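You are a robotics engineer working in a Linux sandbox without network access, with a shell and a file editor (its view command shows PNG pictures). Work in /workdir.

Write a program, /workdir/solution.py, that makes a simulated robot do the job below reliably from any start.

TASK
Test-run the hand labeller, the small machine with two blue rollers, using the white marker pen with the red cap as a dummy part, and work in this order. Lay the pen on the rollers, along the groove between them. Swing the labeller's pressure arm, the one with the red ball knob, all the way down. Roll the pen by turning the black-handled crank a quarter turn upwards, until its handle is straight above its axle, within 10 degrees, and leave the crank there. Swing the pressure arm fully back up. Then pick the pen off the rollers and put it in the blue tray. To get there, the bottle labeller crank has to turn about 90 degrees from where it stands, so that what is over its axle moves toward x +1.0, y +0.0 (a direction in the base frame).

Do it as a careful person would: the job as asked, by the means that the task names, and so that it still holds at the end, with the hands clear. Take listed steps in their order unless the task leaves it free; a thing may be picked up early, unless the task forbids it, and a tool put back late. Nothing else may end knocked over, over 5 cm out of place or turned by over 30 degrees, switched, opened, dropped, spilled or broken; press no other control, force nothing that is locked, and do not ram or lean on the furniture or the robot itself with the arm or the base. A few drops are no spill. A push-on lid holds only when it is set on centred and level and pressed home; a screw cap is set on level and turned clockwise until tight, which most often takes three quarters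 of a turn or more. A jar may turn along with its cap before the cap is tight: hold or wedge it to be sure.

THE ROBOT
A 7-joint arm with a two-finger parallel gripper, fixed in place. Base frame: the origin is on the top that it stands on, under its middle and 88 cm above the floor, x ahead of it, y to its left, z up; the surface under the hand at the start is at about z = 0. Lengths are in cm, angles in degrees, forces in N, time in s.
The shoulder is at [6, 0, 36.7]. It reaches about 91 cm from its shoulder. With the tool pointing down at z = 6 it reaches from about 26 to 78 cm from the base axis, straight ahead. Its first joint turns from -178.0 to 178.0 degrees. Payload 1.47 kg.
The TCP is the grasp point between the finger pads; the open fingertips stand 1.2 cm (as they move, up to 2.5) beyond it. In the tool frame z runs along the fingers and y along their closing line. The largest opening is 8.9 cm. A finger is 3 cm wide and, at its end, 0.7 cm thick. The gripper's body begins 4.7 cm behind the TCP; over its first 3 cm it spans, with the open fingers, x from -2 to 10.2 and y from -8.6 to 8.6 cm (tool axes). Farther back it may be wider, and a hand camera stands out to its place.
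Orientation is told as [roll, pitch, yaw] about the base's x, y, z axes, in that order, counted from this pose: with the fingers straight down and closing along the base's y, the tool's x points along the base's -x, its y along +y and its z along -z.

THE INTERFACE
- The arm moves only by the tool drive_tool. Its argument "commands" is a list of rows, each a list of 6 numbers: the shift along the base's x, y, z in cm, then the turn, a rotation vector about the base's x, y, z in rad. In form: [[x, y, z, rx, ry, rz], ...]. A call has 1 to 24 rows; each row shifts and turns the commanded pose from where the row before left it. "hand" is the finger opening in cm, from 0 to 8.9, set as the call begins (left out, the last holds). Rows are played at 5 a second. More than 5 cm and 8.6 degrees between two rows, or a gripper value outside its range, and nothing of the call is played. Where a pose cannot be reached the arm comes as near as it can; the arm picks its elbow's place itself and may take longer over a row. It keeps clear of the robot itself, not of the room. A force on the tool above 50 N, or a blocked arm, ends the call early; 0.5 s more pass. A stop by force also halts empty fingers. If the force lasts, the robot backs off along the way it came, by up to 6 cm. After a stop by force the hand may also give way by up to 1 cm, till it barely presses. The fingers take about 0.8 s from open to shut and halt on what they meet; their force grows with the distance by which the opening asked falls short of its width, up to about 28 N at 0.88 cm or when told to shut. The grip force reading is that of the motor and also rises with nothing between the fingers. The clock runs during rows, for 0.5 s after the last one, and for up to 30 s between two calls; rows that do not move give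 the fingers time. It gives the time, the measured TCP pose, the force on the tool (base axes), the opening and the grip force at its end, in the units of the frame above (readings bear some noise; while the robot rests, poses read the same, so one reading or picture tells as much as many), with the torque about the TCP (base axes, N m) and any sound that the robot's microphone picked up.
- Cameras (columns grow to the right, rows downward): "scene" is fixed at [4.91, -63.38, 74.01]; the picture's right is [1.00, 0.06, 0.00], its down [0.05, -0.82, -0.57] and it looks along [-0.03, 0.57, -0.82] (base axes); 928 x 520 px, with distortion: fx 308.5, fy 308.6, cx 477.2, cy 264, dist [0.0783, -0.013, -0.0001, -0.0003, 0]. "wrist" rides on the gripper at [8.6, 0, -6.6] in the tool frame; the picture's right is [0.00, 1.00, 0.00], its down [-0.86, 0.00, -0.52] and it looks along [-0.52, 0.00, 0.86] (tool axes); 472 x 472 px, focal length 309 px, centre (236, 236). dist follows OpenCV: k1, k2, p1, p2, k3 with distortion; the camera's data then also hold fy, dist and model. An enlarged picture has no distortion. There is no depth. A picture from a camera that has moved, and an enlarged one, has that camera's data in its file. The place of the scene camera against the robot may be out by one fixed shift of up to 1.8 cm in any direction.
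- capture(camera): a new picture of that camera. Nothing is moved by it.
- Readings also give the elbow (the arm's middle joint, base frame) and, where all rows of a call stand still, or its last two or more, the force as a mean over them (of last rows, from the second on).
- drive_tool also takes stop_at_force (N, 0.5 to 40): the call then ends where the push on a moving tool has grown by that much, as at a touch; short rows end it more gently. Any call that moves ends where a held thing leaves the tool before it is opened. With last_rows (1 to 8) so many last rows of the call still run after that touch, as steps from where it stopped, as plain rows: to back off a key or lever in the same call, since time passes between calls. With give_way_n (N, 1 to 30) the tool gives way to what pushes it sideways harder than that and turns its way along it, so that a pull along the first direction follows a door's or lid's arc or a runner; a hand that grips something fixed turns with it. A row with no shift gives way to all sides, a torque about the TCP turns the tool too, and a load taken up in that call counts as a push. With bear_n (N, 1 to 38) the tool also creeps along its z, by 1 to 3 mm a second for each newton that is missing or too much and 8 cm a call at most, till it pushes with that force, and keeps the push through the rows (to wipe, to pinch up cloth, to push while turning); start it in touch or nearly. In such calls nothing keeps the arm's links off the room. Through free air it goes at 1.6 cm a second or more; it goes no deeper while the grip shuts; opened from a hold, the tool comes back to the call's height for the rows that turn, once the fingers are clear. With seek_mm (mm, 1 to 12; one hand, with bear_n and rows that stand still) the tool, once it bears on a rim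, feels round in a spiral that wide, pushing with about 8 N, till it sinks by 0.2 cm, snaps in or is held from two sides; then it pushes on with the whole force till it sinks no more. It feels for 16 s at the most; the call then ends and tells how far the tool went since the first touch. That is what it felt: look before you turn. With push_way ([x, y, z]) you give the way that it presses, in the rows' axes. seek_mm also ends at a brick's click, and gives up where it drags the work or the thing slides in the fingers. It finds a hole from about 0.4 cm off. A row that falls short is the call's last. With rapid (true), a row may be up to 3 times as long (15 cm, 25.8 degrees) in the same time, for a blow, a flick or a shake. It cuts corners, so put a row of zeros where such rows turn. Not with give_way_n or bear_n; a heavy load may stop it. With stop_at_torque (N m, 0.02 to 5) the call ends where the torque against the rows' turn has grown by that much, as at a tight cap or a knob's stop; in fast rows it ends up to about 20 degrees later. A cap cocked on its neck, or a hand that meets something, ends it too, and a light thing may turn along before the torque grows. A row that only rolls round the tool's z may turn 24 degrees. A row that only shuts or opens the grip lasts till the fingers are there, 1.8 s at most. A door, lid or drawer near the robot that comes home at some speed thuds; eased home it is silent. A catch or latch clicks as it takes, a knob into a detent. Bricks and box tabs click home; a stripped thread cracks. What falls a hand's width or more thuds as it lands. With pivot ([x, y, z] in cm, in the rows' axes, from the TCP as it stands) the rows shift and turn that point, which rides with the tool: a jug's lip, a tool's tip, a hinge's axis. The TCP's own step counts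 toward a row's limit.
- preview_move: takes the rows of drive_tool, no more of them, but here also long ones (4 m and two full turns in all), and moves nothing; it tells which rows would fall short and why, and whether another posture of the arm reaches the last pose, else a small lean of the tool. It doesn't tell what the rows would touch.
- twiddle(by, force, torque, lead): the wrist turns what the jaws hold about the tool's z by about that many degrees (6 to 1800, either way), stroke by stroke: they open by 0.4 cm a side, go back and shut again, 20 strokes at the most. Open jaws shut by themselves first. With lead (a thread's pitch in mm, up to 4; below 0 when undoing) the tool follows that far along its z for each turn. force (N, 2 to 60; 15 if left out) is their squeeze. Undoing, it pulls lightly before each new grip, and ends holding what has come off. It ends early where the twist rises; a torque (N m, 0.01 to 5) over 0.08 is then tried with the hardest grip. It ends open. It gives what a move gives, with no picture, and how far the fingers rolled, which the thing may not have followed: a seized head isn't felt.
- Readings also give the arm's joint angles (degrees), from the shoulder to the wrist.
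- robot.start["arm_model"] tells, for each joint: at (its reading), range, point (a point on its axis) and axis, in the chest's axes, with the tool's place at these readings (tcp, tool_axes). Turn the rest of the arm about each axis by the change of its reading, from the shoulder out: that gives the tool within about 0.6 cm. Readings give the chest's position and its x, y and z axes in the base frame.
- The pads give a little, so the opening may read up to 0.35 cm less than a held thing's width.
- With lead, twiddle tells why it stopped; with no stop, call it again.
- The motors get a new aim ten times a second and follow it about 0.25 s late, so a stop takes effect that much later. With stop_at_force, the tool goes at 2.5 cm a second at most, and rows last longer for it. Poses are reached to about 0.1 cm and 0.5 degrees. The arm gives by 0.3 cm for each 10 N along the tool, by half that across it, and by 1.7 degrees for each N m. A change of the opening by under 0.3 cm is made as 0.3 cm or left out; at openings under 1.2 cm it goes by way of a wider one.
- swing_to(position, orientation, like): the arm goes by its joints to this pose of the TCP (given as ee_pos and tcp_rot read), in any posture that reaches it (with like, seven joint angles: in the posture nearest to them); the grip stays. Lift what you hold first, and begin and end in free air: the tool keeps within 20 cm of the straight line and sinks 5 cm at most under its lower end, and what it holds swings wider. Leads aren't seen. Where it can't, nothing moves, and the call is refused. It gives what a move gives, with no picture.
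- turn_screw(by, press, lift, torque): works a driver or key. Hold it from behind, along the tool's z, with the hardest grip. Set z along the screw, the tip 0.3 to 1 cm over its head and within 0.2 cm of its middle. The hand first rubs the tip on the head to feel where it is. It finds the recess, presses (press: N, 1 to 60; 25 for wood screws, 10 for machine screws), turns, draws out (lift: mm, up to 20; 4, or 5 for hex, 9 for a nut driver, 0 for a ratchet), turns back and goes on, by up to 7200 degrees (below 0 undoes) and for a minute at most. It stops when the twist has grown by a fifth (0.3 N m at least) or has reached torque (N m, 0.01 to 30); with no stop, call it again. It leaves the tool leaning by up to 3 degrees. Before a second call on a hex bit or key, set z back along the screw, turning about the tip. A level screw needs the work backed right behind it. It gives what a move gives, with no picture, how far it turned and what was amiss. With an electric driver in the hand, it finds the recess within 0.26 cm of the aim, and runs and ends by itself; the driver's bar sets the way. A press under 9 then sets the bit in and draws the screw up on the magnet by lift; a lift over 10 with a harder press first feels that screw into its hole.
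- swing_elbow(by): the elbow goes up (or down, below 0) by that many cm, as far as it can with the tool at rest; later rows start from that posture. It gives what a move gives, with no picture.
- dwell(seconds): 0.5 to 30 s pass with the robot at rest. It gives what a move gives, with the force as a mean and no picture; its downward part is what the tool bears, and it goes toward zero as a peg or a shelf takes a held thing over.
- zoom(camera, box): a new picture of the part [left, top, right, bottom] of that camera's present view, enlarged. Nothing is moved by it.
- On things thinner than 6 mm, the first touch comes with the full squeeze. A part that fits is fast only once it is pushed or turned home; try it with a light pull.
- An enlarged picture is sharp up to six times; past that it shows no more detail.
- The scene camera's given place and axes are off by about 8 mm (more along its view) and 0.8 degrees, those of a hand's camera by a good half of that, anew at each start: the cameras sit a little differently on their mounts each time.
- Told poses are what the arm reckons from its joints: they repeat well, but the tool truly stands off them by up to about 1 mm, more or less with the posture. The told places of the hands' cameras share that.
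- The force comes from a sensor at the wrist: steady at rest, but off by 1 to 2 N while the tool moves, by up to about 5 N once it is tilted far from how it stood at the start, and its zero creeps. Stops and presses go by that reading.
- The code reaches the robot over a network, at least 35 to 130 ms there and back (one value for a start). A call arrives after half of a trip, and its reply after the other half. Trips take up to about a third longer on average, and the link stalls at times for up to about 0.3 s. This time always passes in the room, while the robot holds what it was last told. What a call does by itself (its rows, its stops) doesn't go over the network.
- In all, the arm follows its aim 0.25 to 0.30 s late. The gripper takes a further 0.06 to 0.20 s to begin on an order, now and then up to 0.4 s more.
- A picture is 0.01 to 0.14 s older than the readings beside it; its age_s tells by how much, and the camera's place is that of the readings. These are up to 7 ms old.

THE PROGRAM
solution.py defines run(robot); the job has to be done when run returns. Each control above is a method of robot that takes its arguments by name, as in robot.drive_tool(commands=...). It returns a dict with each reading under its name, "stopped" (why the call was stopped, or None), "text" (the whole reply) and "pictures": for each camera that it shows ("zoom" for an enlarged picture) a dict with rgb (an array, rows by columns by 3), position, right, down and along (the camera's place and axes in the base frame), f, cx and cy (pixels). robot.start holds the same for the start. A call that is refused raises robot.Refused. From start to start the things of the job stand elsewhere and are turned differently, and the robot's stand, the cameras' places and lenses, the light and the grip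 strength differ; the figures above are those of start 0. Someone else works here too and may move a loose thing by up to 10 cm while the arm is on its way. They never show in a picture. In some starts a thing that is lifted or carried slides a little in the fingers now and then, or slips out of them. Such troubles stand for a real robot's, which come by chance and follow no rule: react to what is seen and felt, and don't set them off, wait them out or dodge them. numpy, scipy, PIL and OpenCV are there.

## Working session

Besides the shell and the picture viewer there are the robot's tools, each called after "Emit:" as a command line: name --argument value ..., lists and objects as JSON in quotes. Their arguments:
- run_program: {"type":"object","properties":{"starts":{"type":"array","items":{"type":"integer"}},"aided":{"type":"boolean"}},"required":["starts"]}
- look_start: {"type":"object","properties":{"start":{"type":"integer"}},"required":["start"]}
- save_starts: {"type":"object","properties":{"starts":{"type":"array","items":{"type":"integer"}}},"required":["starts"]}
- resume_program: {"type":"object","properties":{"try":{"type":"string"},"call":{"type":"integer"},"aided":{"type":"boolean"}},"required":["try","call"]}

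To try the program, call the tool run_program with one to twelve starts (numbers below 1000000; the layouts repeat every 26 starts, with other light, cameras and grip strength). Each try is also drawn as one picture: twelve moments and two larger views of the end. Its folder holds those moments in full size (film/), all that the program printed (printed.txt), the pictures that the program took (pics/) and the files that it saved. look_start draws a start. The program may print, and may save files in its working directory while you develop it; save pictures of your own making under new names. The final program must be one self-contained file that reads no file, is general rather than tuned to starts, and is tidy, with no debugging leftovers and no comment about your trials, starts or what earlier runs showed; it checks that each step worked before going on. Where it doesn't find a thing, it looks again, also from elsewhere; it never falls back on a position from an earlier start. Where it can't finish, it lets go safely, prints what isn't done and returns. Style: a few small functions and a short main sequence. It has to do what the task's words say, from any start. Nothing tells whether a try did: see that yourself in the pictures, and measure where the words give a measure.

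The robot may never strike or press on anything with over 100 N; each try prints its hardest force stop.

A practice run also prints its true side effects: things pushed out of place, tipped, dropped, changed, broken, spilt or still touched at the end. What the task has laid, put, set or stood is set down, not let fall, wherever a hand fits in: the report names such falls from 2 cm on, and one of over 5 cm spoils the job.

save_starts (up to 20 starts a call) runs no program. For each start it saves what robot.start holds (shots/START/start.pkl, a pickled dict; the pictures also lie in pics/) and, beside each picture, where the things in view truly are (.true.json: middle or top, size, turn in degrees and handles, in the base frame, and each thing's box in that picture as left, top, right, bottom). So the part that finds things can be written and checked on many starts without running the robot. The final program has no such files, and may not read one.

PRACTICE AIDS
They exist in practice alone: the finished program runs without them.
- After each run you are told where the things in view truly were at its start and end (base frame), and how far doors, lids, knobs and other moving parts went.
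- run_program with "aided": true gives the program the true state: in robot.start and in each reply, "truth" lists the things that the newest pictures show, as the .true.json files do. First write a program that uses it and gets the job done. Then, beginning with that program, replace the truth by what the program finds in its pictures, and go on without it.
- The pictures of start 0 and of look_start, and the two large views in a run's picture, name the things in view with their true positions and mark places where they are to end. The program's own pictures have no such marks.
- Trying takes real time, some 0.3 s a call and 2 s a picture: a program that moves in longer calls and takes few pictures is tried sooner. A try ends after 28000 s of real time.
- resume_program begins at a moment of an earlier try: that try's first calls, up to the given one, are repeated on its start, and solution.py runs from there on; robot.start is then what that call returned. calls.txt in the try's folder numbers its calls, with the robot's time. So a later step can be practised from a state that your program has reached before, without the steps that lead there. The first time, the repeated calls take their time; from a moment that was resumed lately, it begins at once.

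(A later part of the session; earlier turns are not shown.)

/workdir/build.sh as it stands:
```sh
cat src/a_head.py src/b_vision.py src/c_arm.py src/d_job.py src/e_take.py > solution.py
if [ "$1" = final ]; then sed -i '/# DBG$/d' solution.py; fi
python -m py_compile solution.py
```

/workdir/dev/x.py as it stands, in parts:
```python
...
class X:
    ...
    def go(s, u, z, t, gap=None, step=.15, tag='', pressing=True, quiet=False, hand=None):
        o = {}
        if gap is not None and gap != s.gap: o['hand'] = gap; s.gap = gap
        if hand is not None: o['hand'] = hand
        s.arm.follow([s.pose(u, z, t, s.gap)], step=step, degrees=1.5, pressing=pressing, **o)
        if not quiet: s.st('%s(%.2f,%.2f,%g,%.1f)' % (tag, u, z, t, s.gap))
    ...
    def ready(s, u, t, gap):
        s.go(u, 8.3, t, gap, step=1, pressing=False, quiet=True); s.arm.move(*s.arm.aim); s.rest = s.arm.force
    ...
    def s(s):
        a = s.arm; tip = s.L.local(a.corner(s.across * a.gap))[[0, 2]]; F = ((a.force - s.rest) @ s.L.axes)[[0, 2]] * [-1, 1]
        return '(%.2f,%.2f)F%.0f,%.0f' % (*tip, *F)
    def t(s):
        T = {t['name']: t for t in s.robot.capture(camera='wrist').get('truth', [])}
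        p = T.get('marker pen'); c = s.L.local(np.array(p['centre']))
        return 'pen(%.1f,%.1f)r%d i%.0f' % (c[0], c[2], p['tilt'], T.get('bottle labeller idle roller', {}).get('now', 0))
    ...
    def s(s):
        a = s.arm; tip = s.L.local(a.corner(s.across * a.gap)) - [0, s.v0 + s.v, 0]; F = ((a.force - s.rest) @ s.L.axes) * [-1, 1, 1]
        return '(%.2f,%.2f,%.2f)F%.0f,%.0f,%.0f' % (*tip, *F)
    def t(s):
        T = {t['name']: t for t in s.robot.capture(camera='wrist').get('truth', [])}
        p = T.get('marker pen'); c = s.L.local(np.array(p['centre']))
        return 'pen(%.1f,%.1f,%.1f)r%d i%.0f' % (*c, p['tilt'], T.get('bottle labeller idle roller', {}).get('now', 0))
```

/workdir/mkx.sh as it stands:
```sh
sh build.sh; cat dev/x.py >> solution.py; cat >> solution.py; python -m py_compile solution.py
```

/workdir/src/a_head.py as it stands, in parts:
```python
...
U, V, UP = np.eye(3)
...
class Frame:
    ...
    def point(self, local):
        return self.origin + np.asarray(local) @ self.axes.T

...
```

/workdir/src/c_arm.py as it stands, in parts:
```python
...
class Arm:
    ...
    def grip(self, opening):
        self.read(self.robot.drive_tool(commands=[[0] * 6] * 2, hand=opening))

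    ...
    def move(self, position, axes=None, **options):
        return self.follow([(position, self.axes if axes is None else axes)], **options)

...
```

```bash
cd /workdir && cat src/e_take.py dev/x.py; ls runs | tail -30
```

```text
# ---------------------------------------------------------------- off the rollers, into the tray

class Scoop:
    """Steers the tip of the front finger in the labeller's u and z, and its tilt to the front."""

    OPENING = 3.0

    def __init__(self, arm, labeller, lean):
        self.arm, self.labeller, self.upright = arm, labeller, tool(far_side(labeller), lean)
        self.across = -np.sign(self.upright[:, 1] @ labeller.axes[:, 0]) / 2
        self.v = -self.upright[:, 0] @ labeller.axes[:, 1] * (1.5 if lean == 0 else 0.5)
        self.aim = np.array([-1.2, 8.3, 2.0])

    def pose(self, aim):
        axes = turn(self.labeller.axes[:, 1], -aim[2]) @ self.upright
        return corner_pose(self.labeller.point([aim[0], self.v, aim[1]]), axes, self.across * self.OPENING)

    def tip(self):
        return self.labeller.local(self.arm.corner(self.across * self.arm.gap))[[0, 2]]

    def load(self):
        return ((self.arm.force - self.rest) @ self.labeller.axes)[[0, 2]] * [-1, 1]

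    def enter(self):
        position, axes = self.pose(self.aim)
        self.arm.travel(*before_rollers(self.labeller, axes), hand=self.OPENING)
        self.arm.follow([(position + 2.5 * UP, axes), (position, axes)], step=2)
        self.arm.move(position, axes)
        self.rest = self.arm.force

    def stroke(self, *changes, step=0.15):
        aims = self.aim + np.array(changes)
        self.aim = aims[-1]
        self.arm.follow([self.pose(aim) for aim in aims], step=step, degrees=1.5, pressing=True)
        print("   tip", self.tip().round(2), "aim", self.aim.round(2), "load", self.load().round(1), self.arm.gap)  # DBG

    def bear(self, index, force):
        """Creep backwards (index 0) or down (index 1) until the tip bears with that force."""
        for _ in range(8):
            missing = force - self.load()[index]
            if missing < 1.2:
                break
            self.stroke(min(0.045 * missing, 0.25) * np.array([[1, 0, 0], [0, -1, 0]][index]))


def take_pen(arm, labeller):
    """Roll the pen up the idle roller with the front fingertip until the pads can close on it."""
    lean = groove_lean(labeller, least=0)
    for _ in range(3):
        scoop = Scoop(arm, labeller, lean)
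        scoop.enter()
        pen = pen_in_groove(arm.look(), labeller)
        if not pen:
            raise Trouble("the pen is no longer in the groove")
        scoop.stroke([0, -1.3, 0], step=0.3)
        scoop.bear(1, 5)
        scoop.stroke([0.7, 0, 0])
        scoop.bear(0, 10)
        scoop.stroke([0, 0.25, 6])
        scoop.stroke([0.05, 0.35, 4], [0.4, 0.7, 7])
        centre = labeller.point([1.3, labeller.local(pen.centre)[1], 8.3])
        got = arm.pinch(Pen(centre, pen.axis))
        print("closed", arm.gap)  # DBG
        if got:
            arm.move(arm.position + 2.5 * UP, step=0.7)
            back_out(arm, labeller, 19)
            return
        arm.move(arm.position + 2.5 * UP, step=0.7, hand=Scoop.OPENING)
    raise Trouble("the pen could not be taken off the rollers")


def tray_pose(arm, tray):
    """The most upright pose that lays the held pen level on the tray's floor, clear of the walls."""
    centre, axis = arm.held
    lean = np.degrees(np.arctan(axis[2] / axis[0]))
    azimuth, spin = bearing(tray.origin - SHOULDER), arm.polar()[3]
    shifts = (-3, -1.5, 0, 1.5, 3)

    def cost(choice):
        new_spin, roll, x, y = choice
        askew = np.sin(np.radians(azimuth + new_spin - tray.yaw))
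        return abs(roll) + 2 * np.hypot(x, y) + abs(new_spin - spin) / 30 + 10 * askew ** 2

    for new_spin, roll, x, y in sorted(product(range(-140, 141, 10), range(-32, 33, 4), shifts, shifts), key=cost):
        along, place = turn(UP, azimuth + new_spin) @ U, tray.point([x, y, PEN_RADIUS + 0.3])
        axes = turn(along, roll) @ tool(azimuth + new_spin, lean)
        position = place - axes @ centre
        pen = place + np.outer(np.linspace(-PEN_END, PEN_END, 7), along)
        if reachable(position, axes, 1.0) and not tray.meets(TRAY_WALLS, pen, 1.4) \
                and not tray.meets(TRAY_WALLS, hand_points(position, axes), 0.7):
            print("tray plan", new_spin, roll, x, y)  # DBG
            return position, axes
    raise Trouble("the tray is out of reach")


def set_in_tray(arm, labeller, tray):
    """Carry the pen over, check that the tray still stands there, lower the pen to a touch and let go."""
    for _ in range(3):
        position, axes = tray_pose(arm, tray)
        arm.travel(*leaned_out(axes, position + 16 * UP, np.zeros(3)))
        seen = spot_tray(arm.look(), least=0.4)
        print("tray seen", [(t.origin - tray.origin).round(1) for t in seen])  # DBG
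        if seen and np.linalg.norm(seen[0].origin - tray.origin) < 2:
            held_pen(arm)
            position, axes = tray_pose(arm, tray)
            arm.travel(position + 8 * UP, axes)
            arm.move(position + 1.5 * UP, axes, step=2)
            arm.move(position - 1.0 * UP, axes, step=0.25, stop_at_force=3.5)
            print("tray touch", (arm.position - position).round(2), arm.force)  # DBG
            if arm.position[2] < position[2] + 1.4:
                arm.release()
                arm.move(*leaned_out(axes, position + 16 * UP, np.zeros(3)), step=2)
                return tray
            arm.move(position + 16 * UP, step=2)
        tray = find_tray(arm, labeller)
    raise Trouble("the pen could not be set down in the tray")


def run(robot):
    arm = Arm(robot)
    try:
        labeller = find_labeller(arm)
        lay_pen(arm, labeller)
        swing_lever(arm, labeller, LEVER_UP, LEVER_DOWN)
        turn_crank(arm, labeller)
        swing_lever(arm, labeller, LEVER_DOWN, LEVER_UP)
        tray = find_tray(arm, labeller)
        print("tray", tray.origin.round(1), tray.yaw)  # DBG
        arm.via_hub(to_polar(*before_rollers(labeller, tool(far_side(labeller), 20), 22)))
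        take_pen(arm, labeller)
        set_in_tray(arm, labeller, tray)
    except (Trouble, robot.Refused) as trouble:
        print("Not done:", trouble)

KNOWN = {2: ((40.1, 57.07, 89.82), (-.44, .24, .54, .1, -.16, -.07)), 24: ((57., 59.86, .48), (-.78, .34, .65, -.05, -.08, -.29)),
         1: ((57.03, -40.05, -.25), (-.3, -.59, .22, .09, -.1, .19))}
class X:
    def __init__(s, robot, start, v=0.0):
        s.robot = robot; s.arm = Arm(robot); s.arm.read(robot.dwell(seconds=.5)); s.arm.aim = s.arm.position, s.arm.axes
        s.L = Frame(*KNOWN[start][0]); s.arm.mount = np.array(KNOWN[start][1])
        s.lean = groove_lean(s.L, 0); s.up = tool(far_side(s.L), s.lean)
        s.across = -np.sign(s.up[:, 1] @ s.L.axes[:, 0]) / 2
        s.v0 = -s.up[:, 0] @ s.L.axes[:, 1] * (1.5 if s.lean == 0 else 0.5); s.v = v
        s.rest = s.arm.force; s.gap = 3.0; s.du = s.dz = 0
    def pose(s, u, z, t, gap):
        return corner_pose(s.L.point([u + s.du, s.v0 + s.v, z + s.dz]), turn(s.L.axes[:, 1], -t) @ s.up, s.across * gap)
    def go(s, u, z, t, gap=None, step=.15, tag='', pressing=True, quiet=False, hand=None):
        o = {}
        if gap is not None and gap != s.gap: o['hand'] = gap; s.gap = gap
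        if hand is not None: o['hand'] = hand
        s.arm.follow([s.pose(u, z, t, s.gap)], step=step, degrees=1.5, pressing=pressing, **o)
        if not quiet: s.st('%s(%.2f,%.2f,%g,%.1f)' % (tag, u, z, t, s.gap))
    def st(s, tag):
        a = s.arm; tip = s.L.local(a.corner(s.across * a.gap))[[0, 2]]; F = ((a.force - s.rest) @ s.L.axes)[[0, 2]] * [-1, 1]
        T = {t['name']: t for t in s.robot.capture(camera='wrist').get('truth', [])}
        p = T.get('marker pen'); pp = ''
        if p: pp = '%s roll %s' % (s.L.local(np.array(p['centre'])).round(1), p['tilt'])
        print(tag, 'tip', tip.round(2), 'F', F.round(0), 'gap', a.gap, '|', pp, 'idle', T.get('bottle labeller idle roller', {}).get('now'), 'cr', T.get('bottle labeller crank', {}).get('now'))
    def finish(s, back=True):
        s.arm.grip(0); ok = s.arm.gap > 1.3; s.st('== closed ' + ('OK' if ok else 'FAIL'))
        s.arm.move(s.arm.position + 2.0 * UP, step=.7); s.gap = 0
        if ok and back:
            s.go(-.85, 9.0, 3, step=1, pressing=False, quiet=True) if False else None
            s.arm.follow([s.pose(-.83, 9.0, 3, 1.66), s.pose(-.83, 7.35, 3, 1.66)], step=.5, degrees=3)
            s.arm.grip(2.3); s.gap = 2.3
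        return ok
    def ready(s, u, t, gap):
        s.go(u, 8.3, t, gap, step=1, pressing=False, quiet=True); s.arm.move(*s.arm.aim); s.rest = s.arm.force
    def opose(s, u, z, t):
        axes = turn(s.L.axes[:, 1], -t) @ s.up
        return s.L.point([u + s.du, s.v0 + s.v, z + s.dz]) - axes @ s.ocorner(s.gap), axes
    def ocorner(s, gap):
        a = np.arcsin((gap / 2 - .774) / 5.7)
        return np.array([-1.5, -s.across * (gap + 1.4), 2.5 - 5.7 * (1 - np.cos(a))])
    def ogo(s, u, z, t, step=.15, pressing=True, quiet=False, **o):
        s.arm.follow([s.opose(u, z, t)], step=step, degrees=1.5 if step < .9 else 6, pressing=pressing, **o)
        if not quiet:
            a = s.arm; print('o', s.L.local(a.position + a.axes @ s.ocorner(a.gap))[[0, 2]].round(2), end=' '); s.st('(%.2f,%.2f,%g)' % (u, z, t))
    def s(s):
        a = s.arm; tip = s.L.local(a.corner(s.across * a.gap))[[0, 2]]; F = ((a.force - s.rest) @ s.L.axes)[[0, 2]] * [-1, 1]
        return '(%.2f,%.2f)F%.0f,%.0f' % (*tip, *F)
    def t(s):
        T = {t['name']: t for t in s.robot.capture(camera='wrist').get('truth', [])}
        p = T.get('marker pen'); c = s.L.local(np.array(p['centre']))
        return 'pen(%.1f,%.1f)r%d i%.0f' % (c[0], c[2], p['tilt'], T.get('bottle labeller idle roller', {}).get('now', 0))
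    def trial(s, name, steps, carry=((-.15, 7.3, 6), (.15, 7.4, 8))):
        s.ready(steps[0][0], steps[0][2], steps[0][3]); out = [name]
        for st in steps:
            s.go(*st, quiet=True, step=.3 if st is steps[0] else .15); out.append(s.s())
        out.append(s.t())
        for st in carry: s.go(*st, quiet=True)
        out += ['>', s.s(), s.t()]
        s.go(-.9, 7.6, 6, quiet=True, step=.2)
        print(' '.join(out))
    k = 0.0
    def pose(s, u, z, t, gap):
        return corner_pose(s.L.point([u + s.du, s.v0 + s.v + s.k * min(max(0, u + .7), .6), z + s.dz]), turn(s.L.axes[:, 1], -t) @ s.up, s.across * gap)
    def s(s):
        a = s.arm; tip = s.L.local(a.corner(s.across * a.gap)) - [0, s.v0 + s.v, 0]; F = ((a.force - s.rest) @ s.L.axes) * [-1, 1, 1]
        return '(%.2f,%.2f,%.2f)F%.0f,%.0f,%.0f' % (*tip, *F)
    def t(s):
        T = {t['name']: t for t in s.robot.capture(camera='wrist').get('truth', [])}
        p = T.get('marker pen'); c = s.L.local(np.array(p['centre']))
        return 'pen(%.1f,%.1f,%.1f)r%d i%.0f' % (*c, p['tilt'], T.get('bottle labeller idle roller', {}).get('now', 0))
023_start0
024_start0
025_start0
026_start0
027_start0
028_start0
029_start0
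030_start0
031_start0
032_start0
033_start0
034_start0
035_start0
036_start0
037_start0
038_start0
039_start0
039_start1
040_start1
041_start19
041_start2
041_start24
041_start8
042_start2
043_start2
044_start2
045_start2
046_start2
047_start1
048_start1
```

View /workdir/start0/pics/000_scene.png

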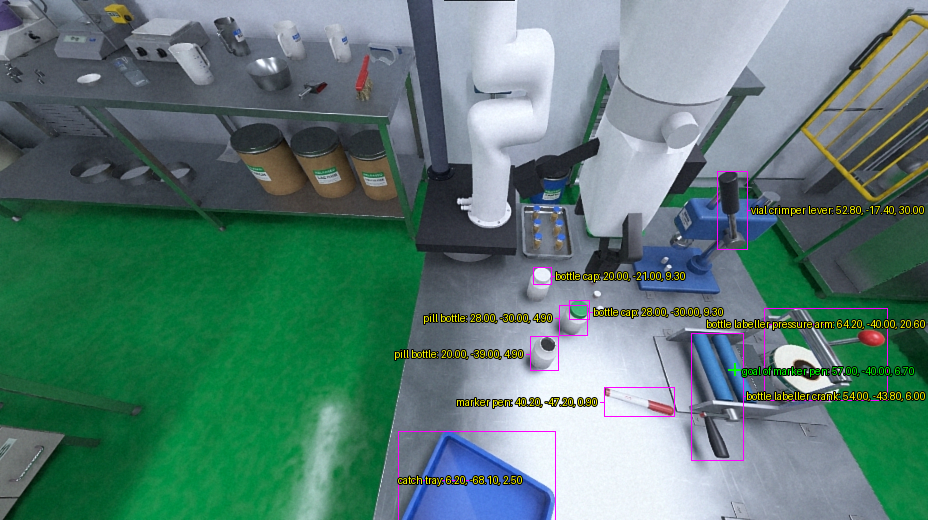

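```bash
cd /workdir && ls runs/040_start1 runs/040_start1/pics runs/041_start2/pics; cat runs/040_start1/printed.txt | head -120; cat runs/048_start1/printed.txt
```

```text
runs/040_start1:
calls.txt
film
film.png
pics
printed.txt
solution.py

runs/040_start1/pics:
000_scene.json
000_scene.png
000_wrist.json
000_wrist.png
001_wrist.json
001_wrist.png
003_wrist.json
003_wrist.png
006_wrist.json
006_wrist.png
008_wrist.json
008_wrist.png
009_wrist.json
009_wrist.png
012_wrist.json
012_wrist.png
015_wrist.json
015_wrist.png
017_wrist.json
017_wrist.png
025_wrist.json
025_wrist.png
031_wrist.json
031_wrist.png
036_wrist.json
036_wrist.png
052_wrist.json
052_wrist.png
057_wrist.json
057_wrist.png
067_wrist.json
067_wrist.png
072_wrist.json
072_wrist.png
090_wrist.json
090_wrist.png
092_wrist.json
092_wrist.png
093_scene.json
093_scene.png
097_wrist.json
097_wrist.png
104_wrist.json
104_wrist.png
124_wrist.json
124_wrist.png
125_wrist.json
125_wrist.png

runs/041_start2/pics:
000_scene.json
000_scene.png
000_wrist.json
000_wrist.png
001_wrist.json
001_wrist.png
002_scene.json
002_scene.png
007_wrist.json
007_wrist.png
009_wrist.json
009_wrist.png
012_wrist.json
012_wrist.png
013_wrist.json
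013_wrist.png
016_wrist.json
016_wrist.png
020_wrist.json
020_wrist.png
022_wrist.json
022_wrist.png
030_wrist.json
030_wrist.png
032_wrist.json
032_wrist.png
035_wrist.json
035_wrist.png
037_wrist.json
037_wrist.png
040_wrist.json
040_wrist.png
047_wrist.json
047_wrist.png
050_wrist.json
050_wrist.png
052_wrist.json
052_wrist.png
054_wrist.json
054_wrist.png
057_wrist.json
057_wrist.png
064_wrist.json
064_wrist.png
070_wrist.json
070_wrist.png
076_wrist.json
076_wrist.png
090_wrist.json
090_wrist.png
095_wrist.json
095_wrist.png
104_wrist.json
104_wrist.png
109_wrist.json
109_wrist.png
121_wrist.json
121_wrist.png
123_wrist.json
123_wrist.png
124_scene.json
124_scene.png
127_wrist.json
127_wrist.png
134_wrist.json
134_wrist.png
148_wrist.json
148_wrist.png
160_wrist.json
160_wrist.png
labeller scores [1.41]
view [-60.1, 19.9, 16.1, 106.6, 7.4, 43.9, 129.6] [14.59, -12.1, 62.5]
fit labeller [ 57.31 -39.72   0.  ] 0.05 [ 0.03 -0.01  0.01 -0.42  0.41  0.05  0.02  0.02] 1.0
view [-64.4, 17.5, 25.5, 112.4, -12.7, 33.1, 60.0] [13.78, -10.99, 63.19]
fit labeller [ 57.   -40.08   0.  ] -0.17 [-0.    0.   -0.33 -0.66  0.25  0.03 -0.04  0.13] 0.84
view [-119.8, 36.3, 71.0, 127.3, -0.8, 16.5, -59.3] [0.99, -18.69, 59.3]
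fit labeller [ 57.03 -40.05   0.  ] -0.25 [-0.01  0.02 -0.3  -0.59  0.22  0.09 -0.1   0.19] 0.83
pen scores [(1.5, 0.87)]
pen scores [(1.5, 0.87)]
fit pen [ 34.33 -43.15   0.92] [-0.551  0.834 -0.031] 0.88
plan False 0 0
fit pen [ 34.17 -43.12   0.62] [-0.546  0.837  0.035] 0.73
plan False 0 0
fit pen [ 34.12 -43.13   0.66] [-0.545  0.838  0.008] 0.73
plan False 0 0
grasp [0.05 0.06 0.03] 1.68 [0.2 0.1 0.5]
fit pen [ 56.96 -40.21   9.83] [ 0.01   1.    -0.004] 0.83
in hand [-0.36  0.09  2.27] [-0.984 -0.009 -0.176]
held [-0.07 -0.16  9.83] [ 0.005  1.    -0.004]
   stop: stopped in row 10: the force on the tool changed by as much as was asked; the commanded pose now lies on the row's line, as far along as the tool got [ 57.03 -40.01   9.87] [-0.2  0.6  1.5]
touch [ 0.03 -0.    7.57] 7.17 [-0.2  0.6  1.5] [-0.04  0.08 -0.01]
fit pen [ 56.95 -40.01   6.5 ] [0.009 0.999 0.042] 0.9
lever -0.5 0.75
knob grip 2.56 [0.8 0.2 0.5] 22.6
knob 2.5 [-3.120e+00  1.000e-02  1.969e+01] 2.56 [ 1.3  3.4 17.1]
knob 5.0 [-3.400e+00  1.000e-02  1.921e+01] 2.56 [ 1.1  2.8 16.9]
knob 7.5 [-3.660e+00  1.000e-02  1.867e+01] 2.56 [-1.8  3.9 17.8]
knob 10.0 [-3.84  0.04 18.2 ] 2.56 [-4.   4.8 18.7]
knob end [-3.84  0.04 18.1 ] 2.56 [-2.   5.1 23.2]
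lever 84.5 0.71
crank [-2. -1.  0.  1.] 0.46
crank grip 2.56 [0.1 0.  0.3]
crank lag 90.0 5.036275757167247 2.64 [-2.4 -0.2 -0.6]
crank lag 95.03627575716725 -0.11076812768395734 2.64 [-2.9 -0.1 -1.1]
crank [89. 90. 91.] 0.46
lever 84.5 0.7
knob grip 2.56 [ 0.  -0.5 -0.2] 22.7
knob 2.5 [10.26  0.08 25.19] 2.56 [-14.4   4.3   6.5]
knob 5.0 [10.76  0.07 25.03] 2.56 [-14.2   4.    6.7]
knob 7.5 [11.14  0.08 24.9 ] 2.56 [-16.7   5.5   7. ]
knob 10.0 [11.48  0.08 24.77] 2.52 [-20.9   6.9   9.2]
knob 12.5 [11.94  0.07 24.56] 2.52 [-20.7   7.2   9.1]
knob 15.0 [12.57  0.07 24.12] 2.92 [-11.4   3.4   4.2]
knob 17.5 [13.25  0.07 23.54] 2.83 [-4.4  0.6  0.3]
   stop: stopped in row 2: the held thing left the tool; the commanded pose is now the measured one [ 70.84 -40.06  23.13] [ 2.3 -1.3 -1.9]
lever -0.5 0.79
tray scores [0.49]
tray scores [0.83, 0.64]
tray scores [1.0]
tray [ 18.  -77.9   0. ] 160
fit pen [ 56.92 -39.92   6.51] [0.003 1.    0.031] 0.82
   tip [-1.15  7.28] aim [-1.2  7.   2. ] load [0.6 3.8] 2.96
   tip [-1.05  7.27] aim [-1.2   6.93  2.  ] load [0.2 4.2] 2.96
   tip [-0.69  7.22] aim [-0.5   6.93  2.  ] load [5.  4.2] 3.08
   tip [-0.62  7.1 ] aim [-0.23  6.93  2.  ] load [11.   5.9] 3.16
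   tip [-0.63  7.11] aim [-0.28  6.93  2.  ] load [7.3 4.5] 3.16
   tip [-0.59  7.07] aim [-0.13  6.93  2.  ] load [11.7  4.6] 3.2
   tip [-0.55  7.08] aim [-0.23  6.93  2.  ] load [15.   5.6] 3.16
   tip [-0.54  7.16] aim [-0.5   6.93  2.  ] load [0.8 3.1] 3.04
   tip [-0.27  6.98] aim [-0.2   6.93  2.  ] load [5.1 2. ] 3.0
   tip [-0.11  6.92] aim [0.07 6.93 2.  ] load [9.4 2.2] 2.96
   tip [0.09 7.23] aim [0.07 7.18 8.  ] load [-0.1 -0.3] 2.96
   tip [0.45 7.96] aim [ 0.47  7.88 15.  ] load [-0.1  0. ] 2.96
closed 1.6
tray plan -90 20 1.5 0
tray scores [0.79]
tray seen [array([-0.2, -0.2,  0. ])]
fit pen [ 16.68 -78.08  16.99] [ 0.99   0.144 -0.012] 0.7
in hand [-0.21  0.04  2.87] [-1.    -0.005 -0.017]
tray plan -100 24 0 1.5
   stop: stopped in row 10: the force on the tool changed by as much as was asked; the commanded pose now lies on the row's line, as far along as the tool got [ 17.28 -78.2    3.82] [0.3 0.7 0.1]
tray touch [-0.03 -0.04  0.01] [0.3 0.7 0.1]
pen(-0.1,0.0,6.8)r157 i-122
k0.4 A6.85,-0.25 (-1.07,0.02,7.28)F1,1,6 (-0.63,0.02,7.10)F8,1,5 pen(-0.0,0.0,7.1)r174 i-167 > (0.09,0.31,7.37)F0,-0,0 pen(0.9,0.2,7.8)r106 i-277
k0.4 A6.85,-0.45 (-1.11,-0.06,7.24)F1,0,7 (-0.73,-0.11,7.13)F5,1,6 pen(0.1,0.1,6.8)r78 i-267 > (-0.43,-0.09,7.56)F9,-1,6 pen(0.3,0.1,7.2)r83 i-282
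B3,6.95,-0.5 (-0.78,0.05,7.22)F1,1,5 (-0.67,0.06,7.18)F5,1,7 (-0.73,0.06,7.14)F7,1,6 (-0.62,0.03,7.13)F7,-0,5 pen(0.1,0.3,6.6)r77 i-277 > (-0.05,0.04,7.54)F3,-1,4 pen(-0.1,0.2,6.6)r128 i-245
B3,6.7,-0.3 (-0.86,0.05,7.22)F1,2,7 (-0.70,0.04,7.15)F7,2,10 (-0.59,0.07,7.21)F8,2,10 (-0.66,0.03,7.05)F10,1,9 pen(-0.1,0.2,6.6)r129 i-246 > (-0.44,0.06,7.43)F9,0,5 pen(-0.0,0.2,6.8)r144 i-245
no drag (-0.99,0.01,7.23)F2,1,7 (-0.65,-0.04,7.11)F8,1,10 pen(-0.1,0.3,6.7)r133 i-252 > (-0.52,-0.04,7.38)F10,-0,6 pen(-0.0,0.3,6.9)r140 i-256
k0.7 A6.85,-0.25 (-1.04,-0.06,7.24)F1,1,6 (-0.64,-0.05,7.07)F7,-0,6 pen(0.1,0.4,6.9)r104 i-287 > (0.15,0.38,7.41)F0,0,-0 pen(1.0,0.5,7.8)r105 i-352
k0.7 A6.85,-0.45 (-1.00,-0.02,7.22)F1,1,7 (-0.70,-0.02,7.15)F6,0,6 pen(-0.0,0.3,6.8)r97 i-325 > (-0.38,0.07,7.44)F8,-1,4 pen(-0.1,0.4,6.7)r134 i-299
B3,6.95,-0.5 (-0.76,-0.02,7.24)F1,1,4 (-0.63,0.01,7.21)F4,-1,6 (-0.70,0.02,7.17)F6,0,6 (-0.65,0.04,7.05)F5,-1,3 pen(0.2,0.5,7.0)r89 i-350 > (-0.31,0.12,7.51)F6,-2,4 pen(0.5,0.5,7.5)r98 i-362
B3,6.7,-0.3 (-0.75,0.01,7.14)F1,2,8 (-0.75,0.00,7.11)F8,0,9 (-0.75,0.04,7.07)F11,1,10 (-0.65,0.03,7.05)F9,-1,9 pen(-0.0,0.4,6.6)r96 i-337 > (-0.46,0.02,7.37)F9,-1,4 pen(-0.0,0.4,6.7)r113 i-333
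no drag (-1.03,-0.06,7.25)F2,1,7 (-0.64,-0.00,7.04)F7,-1,8 pen(-0.0,0.4,6.6)r109 i-334 > (-0.48,0.04,7.44)F8,-3,4 pen(0.1,0.5,6.9)r119 i-339
```

```bash
cd /workdir && python -c "
from PIL import Image
ims=[Image.open('runs/040_start1/pics/%s_wrist.png'%n) for n in ('003','006','008','017','025','031','104','124')]
W=Image.new('RGB',(472*4,472*2))
for i,m in enumerate(ims): W.paste(m,((i%4)*472,(i//4)*472))
W.save('pics/m0.png')"; cat dev/mos.py; cat runs/040_start1/calls.txt | sed -n 1,30p
```

```text
import sys,glob
from PIL import Image
run=sys.argv[1]; kind=sys.argv[2] if len(sys.argv)>2 else 'wrist'
fs=sorted(glob.glob(f'/workdir/runs/{run}*/pics/*{kind}.png'))
if len(sys.argv)>3: fs=eval('fs['+sys.argv[3]+']')
sz=int(sys.argv[4]) if len(sys.argv)>4 else 360
n=min(len(fs),max(1,1500//sz)); ims=[Image.open(f) for f in fs]
h=int(sz*ims[0].height/ims[0].width)
W=Image.new('RGB',(sz*n,h*((len(fs)+n-1)//n)))
for i,im in enumerate(ims): W.paste(im.resize((sz,h),Image.LANCZOS),((i%n)*sz,(i//n)*h))
W.save('/workdir/pics/m0.png'); print([f.split('/')[-1][:3] for f in fs])
1 0.1 s capture
2 4.3 s drive_tool
3 4.4 s capture
4 8.2 s drive_tool
5 8.3 s capture
6 12.9 s drive_tool
7 13.0 s capture
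8 13.5 s capture
9 18.1 s drive_tool
10 18.2 s capture
11 21.1 s drive_tool
12 21.1 s capture
13 23.3 s drive_tool
14 23.4 s capture
15 25.8 s drive_tool
16 27.2 s drive_tool
17 29.2 s drive_tool
18 31.3 s drive_tool
19 33.1 s drive_tool
20 33.2 s capture
21 34.6 s drive_tool
22 37.1 s drive_tool
23 38.5 s drive_tool
24 40.0 s drive_tool
25 40.1 s capture
26 42.9 s drive_tool
27 47.1 s drive_tool
28 49.1 s drive_tool
29 49.2 s capture
30 51.5 s drive_tool
```

View /workdir/pics/m0.png

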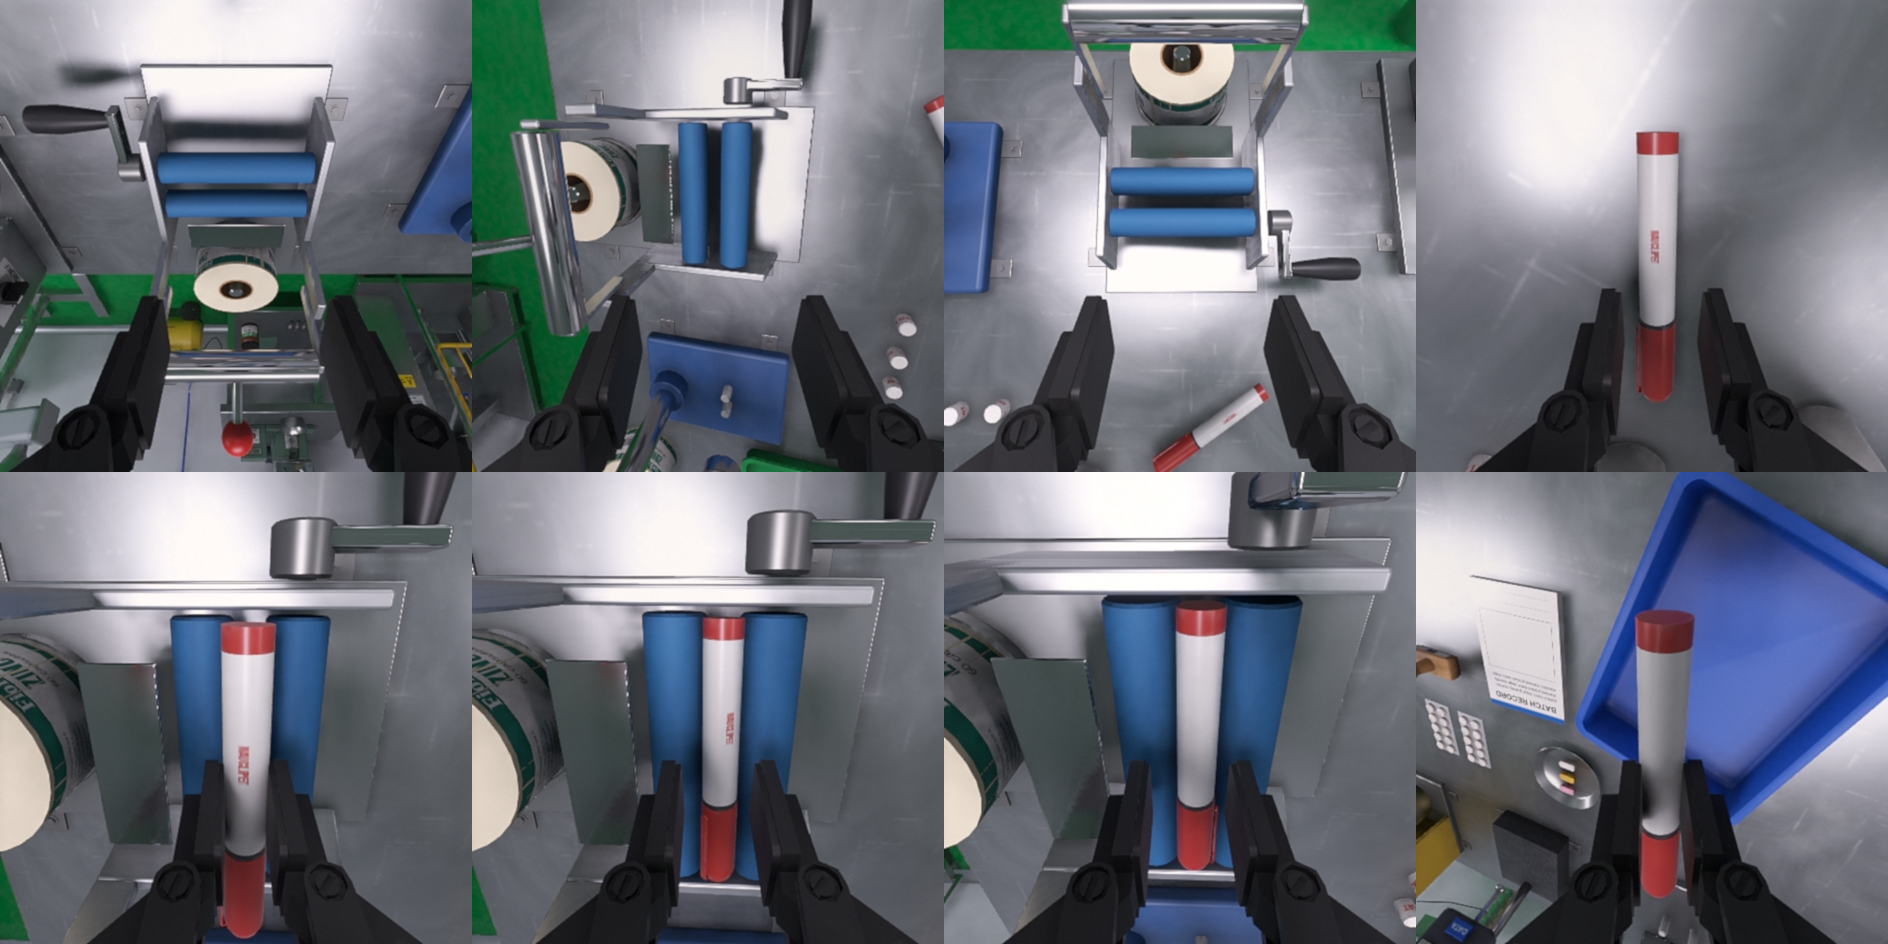

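```bash
cd /workdir && cat runs/047_start1/printed.txt; sed -n '/^def run/,$p' runs/047_start1/solution.py | tail -22; python -c "import mujoco" 
```

```text
pen(-0.1,6.8)r157 i-122
B2,6.95,-0.5 (-0.76,7.25)F1,4 (-0.62,7.25)F5,6 (-0.67,7.22)F7,6 (-0.57,7.18)F9,8 pen(-0.1,6.8)r154 i-127 > (0.02,7.59)F4,4 pen(-0.1,6.9)r104 i-96
B2,6.95,-0.3 (-0.75,7.20)F1,5 (-0.71,7.17)F9,8 (-0.56,7.18)F9,8 (-0.68,7.07)F13,8 pen(-0.1,6.9)r102 i-99 > (-0.44,7.53)F10,6 pen(0.1,7.2)r92 i-108
B2,6.7,-0.5 (-0.68,7.26)F0,8 (-0.63,7.23)F5,9 (-0.63,7.23)F10,12 (-0.77,7.08)F11,10 pen(-0.1,6.9)r116 i-128 > (-0.42,7.47)F8,5 pen(-0.0,7.1)r99 i-128
B1,6.95,-0.5 (-0.80,7.26)F0,5 (-0.69,7.22)F4,6 (-0.77,7.15)F7,6 (-0.73,7.12)F16,8 pen(-0.1,6.8)r107 i-127 > (0.06,7.62)F3,4 pen(0.1,6.9)r51 i-93
B3,6.95,-0.5 (-0.84,7.23)F1,4 (-0.67,7.18)F4,5 (-0.63,7.15)F5,6 (-0.61,7.18)F8,7 pen(0.2,7.3)r80 i-134 > (0.09,7.35)F-0,-0 pen(0.7,7.9)r176 i-251
B3,6.7,-0.3 (-0.78,7.14)F1,8 (-0.78,7.13)F11,11 (-0.64,7.14)F11,11 (-0.66,7.05)F12,10 pen(-0.1,6.8)r161 i-214 > (-0.50,7.36)F10,5 pen(-0.0,7.0)r153 i-221
B2,7.1,-0.5 (-0.82,7.24)F0,3 (-0.65,7.28)F3,4 (-0.63,7.26)F4,4 (-0.60,7.24)F9,6 pen(-0.0,7.0)r177 i-252 > (0.14,7.34)F-0,-0 pen(1.0,8.0)r54 i-414
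B2,6.95,-0.5 (-0.86,7.26)F1,4 (-0.62,7.30)F5,7 (-0.65,7.27)F5,6 (-0.61,7.05)F7,5 pen(0.2,7.3)r60 i-467 > (0.07,7.41)F-0,-0 pen(0.8,8.0)r104 i-540
A6.85,-0.25 (-0.98,7.25)F1,6 (-0.66,7.08)F13,6 pen(-0.0,7.1)r109 i-519 > (-0.33,7.60)F10,6 pen(0.3,7.5)r105 i-536
A6.85,-0.45 (-0.97,7.26)F0,5 (-0.67,7.11)F5,7 pen(-0.0,7.0)r129 i-544 > (-0.33,7.63)F10,7 pen(0.3,7.5)r124 i-565
        a = s.arm; tip = s.L.local(a.corner(s.across * a.gap))[[0, 2]]; F = ((a.force - s.rest) @ s.L.axes)[[0, 2]] * [-1, 1]
        return '(%.2f,%.2f)F%.0f,%.0f' % (*tip, *F)
    def t(s):
        T = {t['name']: t for t in s.robot.capture(camera='wrist').get('truth', [])}
        p = T.get('marker pen'); c = s.L.local(np.array(p['centre']))
        return 'pen(%.1f,%.1f)r%d i%.0f' % (c[0], c[2], p['tilt'], T.get('bottle labeller idle roller', {}).get('now', 0))
    def trial(s, name, steps, carry=((-.15, 7.3, 6), (.15, 7.4, 8))):
        s.ready(steps[0][0], steps[0][2], steps[0][3]); out = [name]
        for st in steps:
            s.go(*st, quiet=True, step=.3 if st is steps[0] else .15); out.append(s.s())
        out.append(s.t())
        for st in carry: s.go(*st, quiet=True)
        out += ['>', s.s(), s.t()]
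        s.go(-.9, 7.6, 6, quiet=True, step=.2)
        print(' '.join(out))
def run(robot):
    x = X(robot, 1); print(x.t())
    def B(t, z, u): return [(-.9, z, t, 2.3), (u, z, t), (u + .1, z, t, 2.65), (u + .2, z, t, 3.0)]
    for t, z, u in ((2, 6.95, -.5), (2, 6.95, -.3), (2, 6.7, -.5), (1, 6.95, -.5), (3, 6.95, -.5), (3, 6.7, -.3), (2, 7.1, -.5), (2, 6.95, -.5)):
        x.trial('B%g,%g,%g' % (t, z, u), B(t, z, u))
    for z, u in ((6.85, -.25), (6.85, -.45)):
        x.trial('A%g,%g' % (z, u), [(-1.15, z, 2, 3.0), (u, z, 2)])
```

```bash
cd /workdir && cat >> dev/x.py <<'E'
    def full(s, name, steps, carry):
        s.ready(steps[0][0], steps[0][2], steps[0][3]); out = [name, s.t()]
        for st in steps:
            s.go(*st, quiet=True, step=.3 if st is steps[0] else .15)
        out += [s.s(), s.t()]
        for st in carry: s.go(*st, quiet=True)
        out += ['>', s.s(), s.t()]
        a = s.arm; a.grip(0); s.gap = 0; out += ['shut %.2f' % a.gap]
        try: a.move(a.position + 2.0 * UP, step=.7)
        except Dropped: pass
        ok = a.gap > 1.3; out += ['OK' if ok else 'FAIL', s.t()]
        print(' '.join(out))
        if ok:
            T = {t['name']: t for t in s.robot.capture(camera='wrist').get('truth', [])}
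            c = np.array(T['marker pen']['centre']); off = a.position - c
            a.move(s.L.point([0, 0, 9]) + off, step=.5); a.move(s.L.point([0, 0, 6.6]) + off, step=.2, stop_at_force=3.5)
            a.grip(2.5); s.gap = 2.5; a.move(a.position + 1.2 * UP, step=.5)
E
sh mkx.sh <<'E'
def run(robot):
    x = X(robot, 1); x.k = .5
    A = lambda u: [(-1.15, 6.85, 2.3, 3.0), (u, 6.85, 2.3)]
    for i in range(10):
        u = (-.25, -.4)[i % 2]
        x.full('A%g' % u, A(u), [(u + .05, 7.15, 4), (u + .3, 7.35, 5)])
E
```

```text
(no output)
```

Emit:
resume_program --try "040_start1" --call 83 --aided true

```text
start 1: the program ran to its end; ended at 290 s after 136 calls; force stops 1, the hardest at 50 N; side effects: labeller idler was changed; labeller arm is still touched; picture: runs/049_start1/film.png
truly, at the start (base frame, cm): marker pen middle [34.3, -43.0, 0.9], turned 123.0 degrees; bottle labeller rollers top [57.0, -40.0, 6.7], turned -90.0 degrees; bottle labeller pressure arm middle [64.2, -40.0, 20.6], turned to -0.0 degrees (shut 0.0, open 85.0); bottle labeller crank middle [54.0, -43.8, 6.0], turned to 90.0 degrees (shut 0.0, open 360.0); catch tray middle [17.9, -77.8, 2.5], turned 162.0 degrees; bottle cap middle [28.0, -30.0, 9.3], turned -61.0 degrees; pill bottle middle [20.0, -39.0, 4.9], turned -40.0 degrees; vial crimper lever middle [52.8, -17.4, 30.0], turned to -0.0 degrees (shut 0.0, open 70.0); bottle cap middle [20.0, -21.0, 9.3], turned 155.0 degrees; pill bottle middle [28.0, -30.0, 4.9], turned -61.0 degrees; pill bottle middle [20.0, -21.0, 4.9], turned 155.0 degrees
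truly, at the end (base frame, cm): marker pen middle [56.8, -39.8, 6.9], turned 90.0 degrees; bottle labeller rollers top [57.0, -40.0, 6.7], turned -90.0 degrees; bottle labeller pressure arm middle [64.2, -40.0, 20.6], turned to -0.0 degrees (shut 0.0, open 85.0); bottle labeller crank middle [54.9, -43.8, 6.9], turned to 180.3 degrees (shut 0.0, open 360.0); catch tray middle [17.9, -77.8, 2.5], turned 162.0 degrees; bottle labeller idle roller middle [59.1, -40.0, 6.0], turned to -685.4 degrees (shut 0.0, open 360.0); label roll middle [71.5, -40.0, 5.0], turned 144.0 degrees; desiccant canister middle [36.0, -25.4, 1.0], turned 16.0 degrees; vial crimper ram middle [54.5, -11.0, 16.6], slid to -0.0 (shut 0.0, open 4.5); vial crimper lever middle [52.8, -17.4, 30.0], turned to -0.0 degrees (shut 0.0, open 70.0); syrup filler stroke dial middle [70.5, -66.9, 9.0], turned to 90.0 degrees (shut 0.0, open 180.0); bottle cap middle [28.0, -30.0, 9.3], turned -61.0 degrees; pill bottle middle [28.0, -30.0, 4.9], turned -61.0 degrees; desiccant canister middle [35.8, -16.5, 1.0], turned -107.0 degrees; pill bottle middle [20.0, -39.0, 4.9], turned -40.0 degrees; bottle cap middle [20.0, -21.0, 9.3], turned 155.0 degrees
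truly, parts that move: bottle labeller pressure arm turns from 0 (shut) to 85 (open) degrees: -0 at the start, -0 to -0 on the way, -0 at the end; bottle labeller crank turns from 0 (shut) to 360 (open) degrees: 90 at the start, 90 to 180.4 on the way, 180.3 at the end; vial crimper lever turns from 0 (shut) to 70 (open) degrees: -0 at the start, -0 to -0 on the way, -0 at the end; bottle labeller idle roller turns from 0 (shut) to 360 (open) degrees: -121.9 at the start, -752 to -121.9 on the way, -685.4 at the end; vial crimper ram slides from 0 (shut) to 45 (open) mm: -0 at the start, -0 to -0 on the way, -0 at the end; syrup filler stroke dial turns from 0 (shut) to 180 (open) degrees: 90 at the start, 90 to 90 on the way, 90 at the end
d one [ 58.1  -39.8   11.78] [-0.5 -0.4 -0.2]
A-0.4 pen(-0.0,0.0,6.6)r110 i-332 (-0.66,-0.06,7.11)F7,1,6 pen(0.2,0.1,6.9)r78 i-370 > (-0.46,-0.03,7.48)F6,-1,4 pen(0.3,0.1,7.1)r85 i-378 shut 0.00 FAIL pen(-0.0,0.1,6.7)r74 i-387
   stop: stopped in row 4: the held thing left the tool; the commanded pose is now the measured one [ 58.15 -39.79  11.61] [ 0.3  0.2 -0.1]
A-0.25 pen(-0.0,0.1,6.7)r74 i-387 (-0.65,-0.00,7.10)F8,-0,6 pen(0.1,0.2,6.7)r72 i-392 > (-0.45,0.02,7.48)F10,-1,6 pen(0.2,0.2,7.0)r81 i-400 shut 0.00 FAIL pen(-0.0,0.1,6.7)r98 i-395
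A-0.4 pen(-0.0,0.1,6.7)r98 i-395 (-0.66,-0.06,7.09)F4,-1,5 pen(-0.0,0.1,6.6)r93 i-398 > (-0.52,-0.05,7.35)F5,-2,3 pen(-0.0,0.1,6.7)r108 i-391 shut 0.00 FAIL pen(-0.1,0.1,6.7)r133 i-373
A-0.25 pen(-0.1,0.1,6.7)r133 i-373 (-0.65,0.01,7.06)F7,1,7 pen(0.1,0.2,6.9)r102 i-406 > (0.07,0.37,7.28)F-0,-0,0 pen(0.9,0.3,7.9)r78 i-486 shut 1.68 OK pen(1.3,0.2,10.0)r63 i-528
   stop: stopped in row 10: the force on the tool changed by as much as was asked; the commanded pose now lies on the row's line, as far along as the tool got [ 57.01 -39.88   9.61] [-0.1 -0.1  1. ]
A-0.4 pen(-0.0,0.0,6.7)r75 i-564 (-0.64,-0.01,7.13)F7,-0,7 pen(0.1,0.1,6.7)r72 i-572 > (-0.46,0.01,7.43)F7,-2,4 pen(0.2,0.1,6.9)r80 i-580 shut 0.00 FAIL pen(-0.1,0.0,6.8)r141 i-486
A-0.25 pen(-0.1,0.0,6.8)r141 i-486 (-0.66,0.01,7.04)F7,0,6 pen(-0.0,0.0,7.1)r179 i-530 > (0.04,0.36,7.33)F0,0,0 pen(0.8,0.3,7.7)r105 i-634 shut 1.68 OK pen(1.3,0.2,9.7)r123 i-658
   stop: stopped in row 11: the force on the tool changed by as much as was asked; the commanded pose now lies on the row's line, as far along as the tool got [ 56.99 -39.9    9.61] [-0.2  0.1  0.8]
   stop: stopped in row 4: the held thing left the tool; the commanded pose is now the measured one [ 58.13 -39.71  11.63] [-0.8  0.   0.3]
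A-0.4 pen(-0.0,0.0,6.7)r111 i-672 (-0.69,-0.07,7.09)F6,1,5 pen(0.1,0.1,6.8)r89 i-696 > (-0.51,-0.04,7.36)F6,-2,4 pen(0.3,0.1,7.1)r87 i-712 shut 0.85 FAIL pen(-0.0,0.1,6.7)r85 i-703
A-0.25 pen(-0.0,0.1,6.7)r85 i-703 (-0.70,0.00,7.15)F7,-1,5 pen(0.1,0.2,6.8)r70 i-719 > (-0.45,0.06,7.52)F8,-1,5 pen(0.2,0.3,7.0)r79 i-727 shut 0.00 FAIL pen(-0.2,0.1,6.9)r158 i-650
   stop: stopped in row 4: the held thing left the tool; the commanded pose is now the measured one [ 58.06 -39.72  11.69] [-0.6 -0.5  0. ]
A-0.4 pen(-0.2,0.1,6.9)r158 i-650 (-0.66,-0.05,7.13)F4,-1,4 pen(-0.1,0.1,6.9)r165 i-666 > (-0.51,-0.02,7.40)F6,-1,4 pen(-0.0,0.1,7.1)r157 i-670 shut 0.00 FAIL pen(-0.2,0.2,6.9)r158 i-685
```

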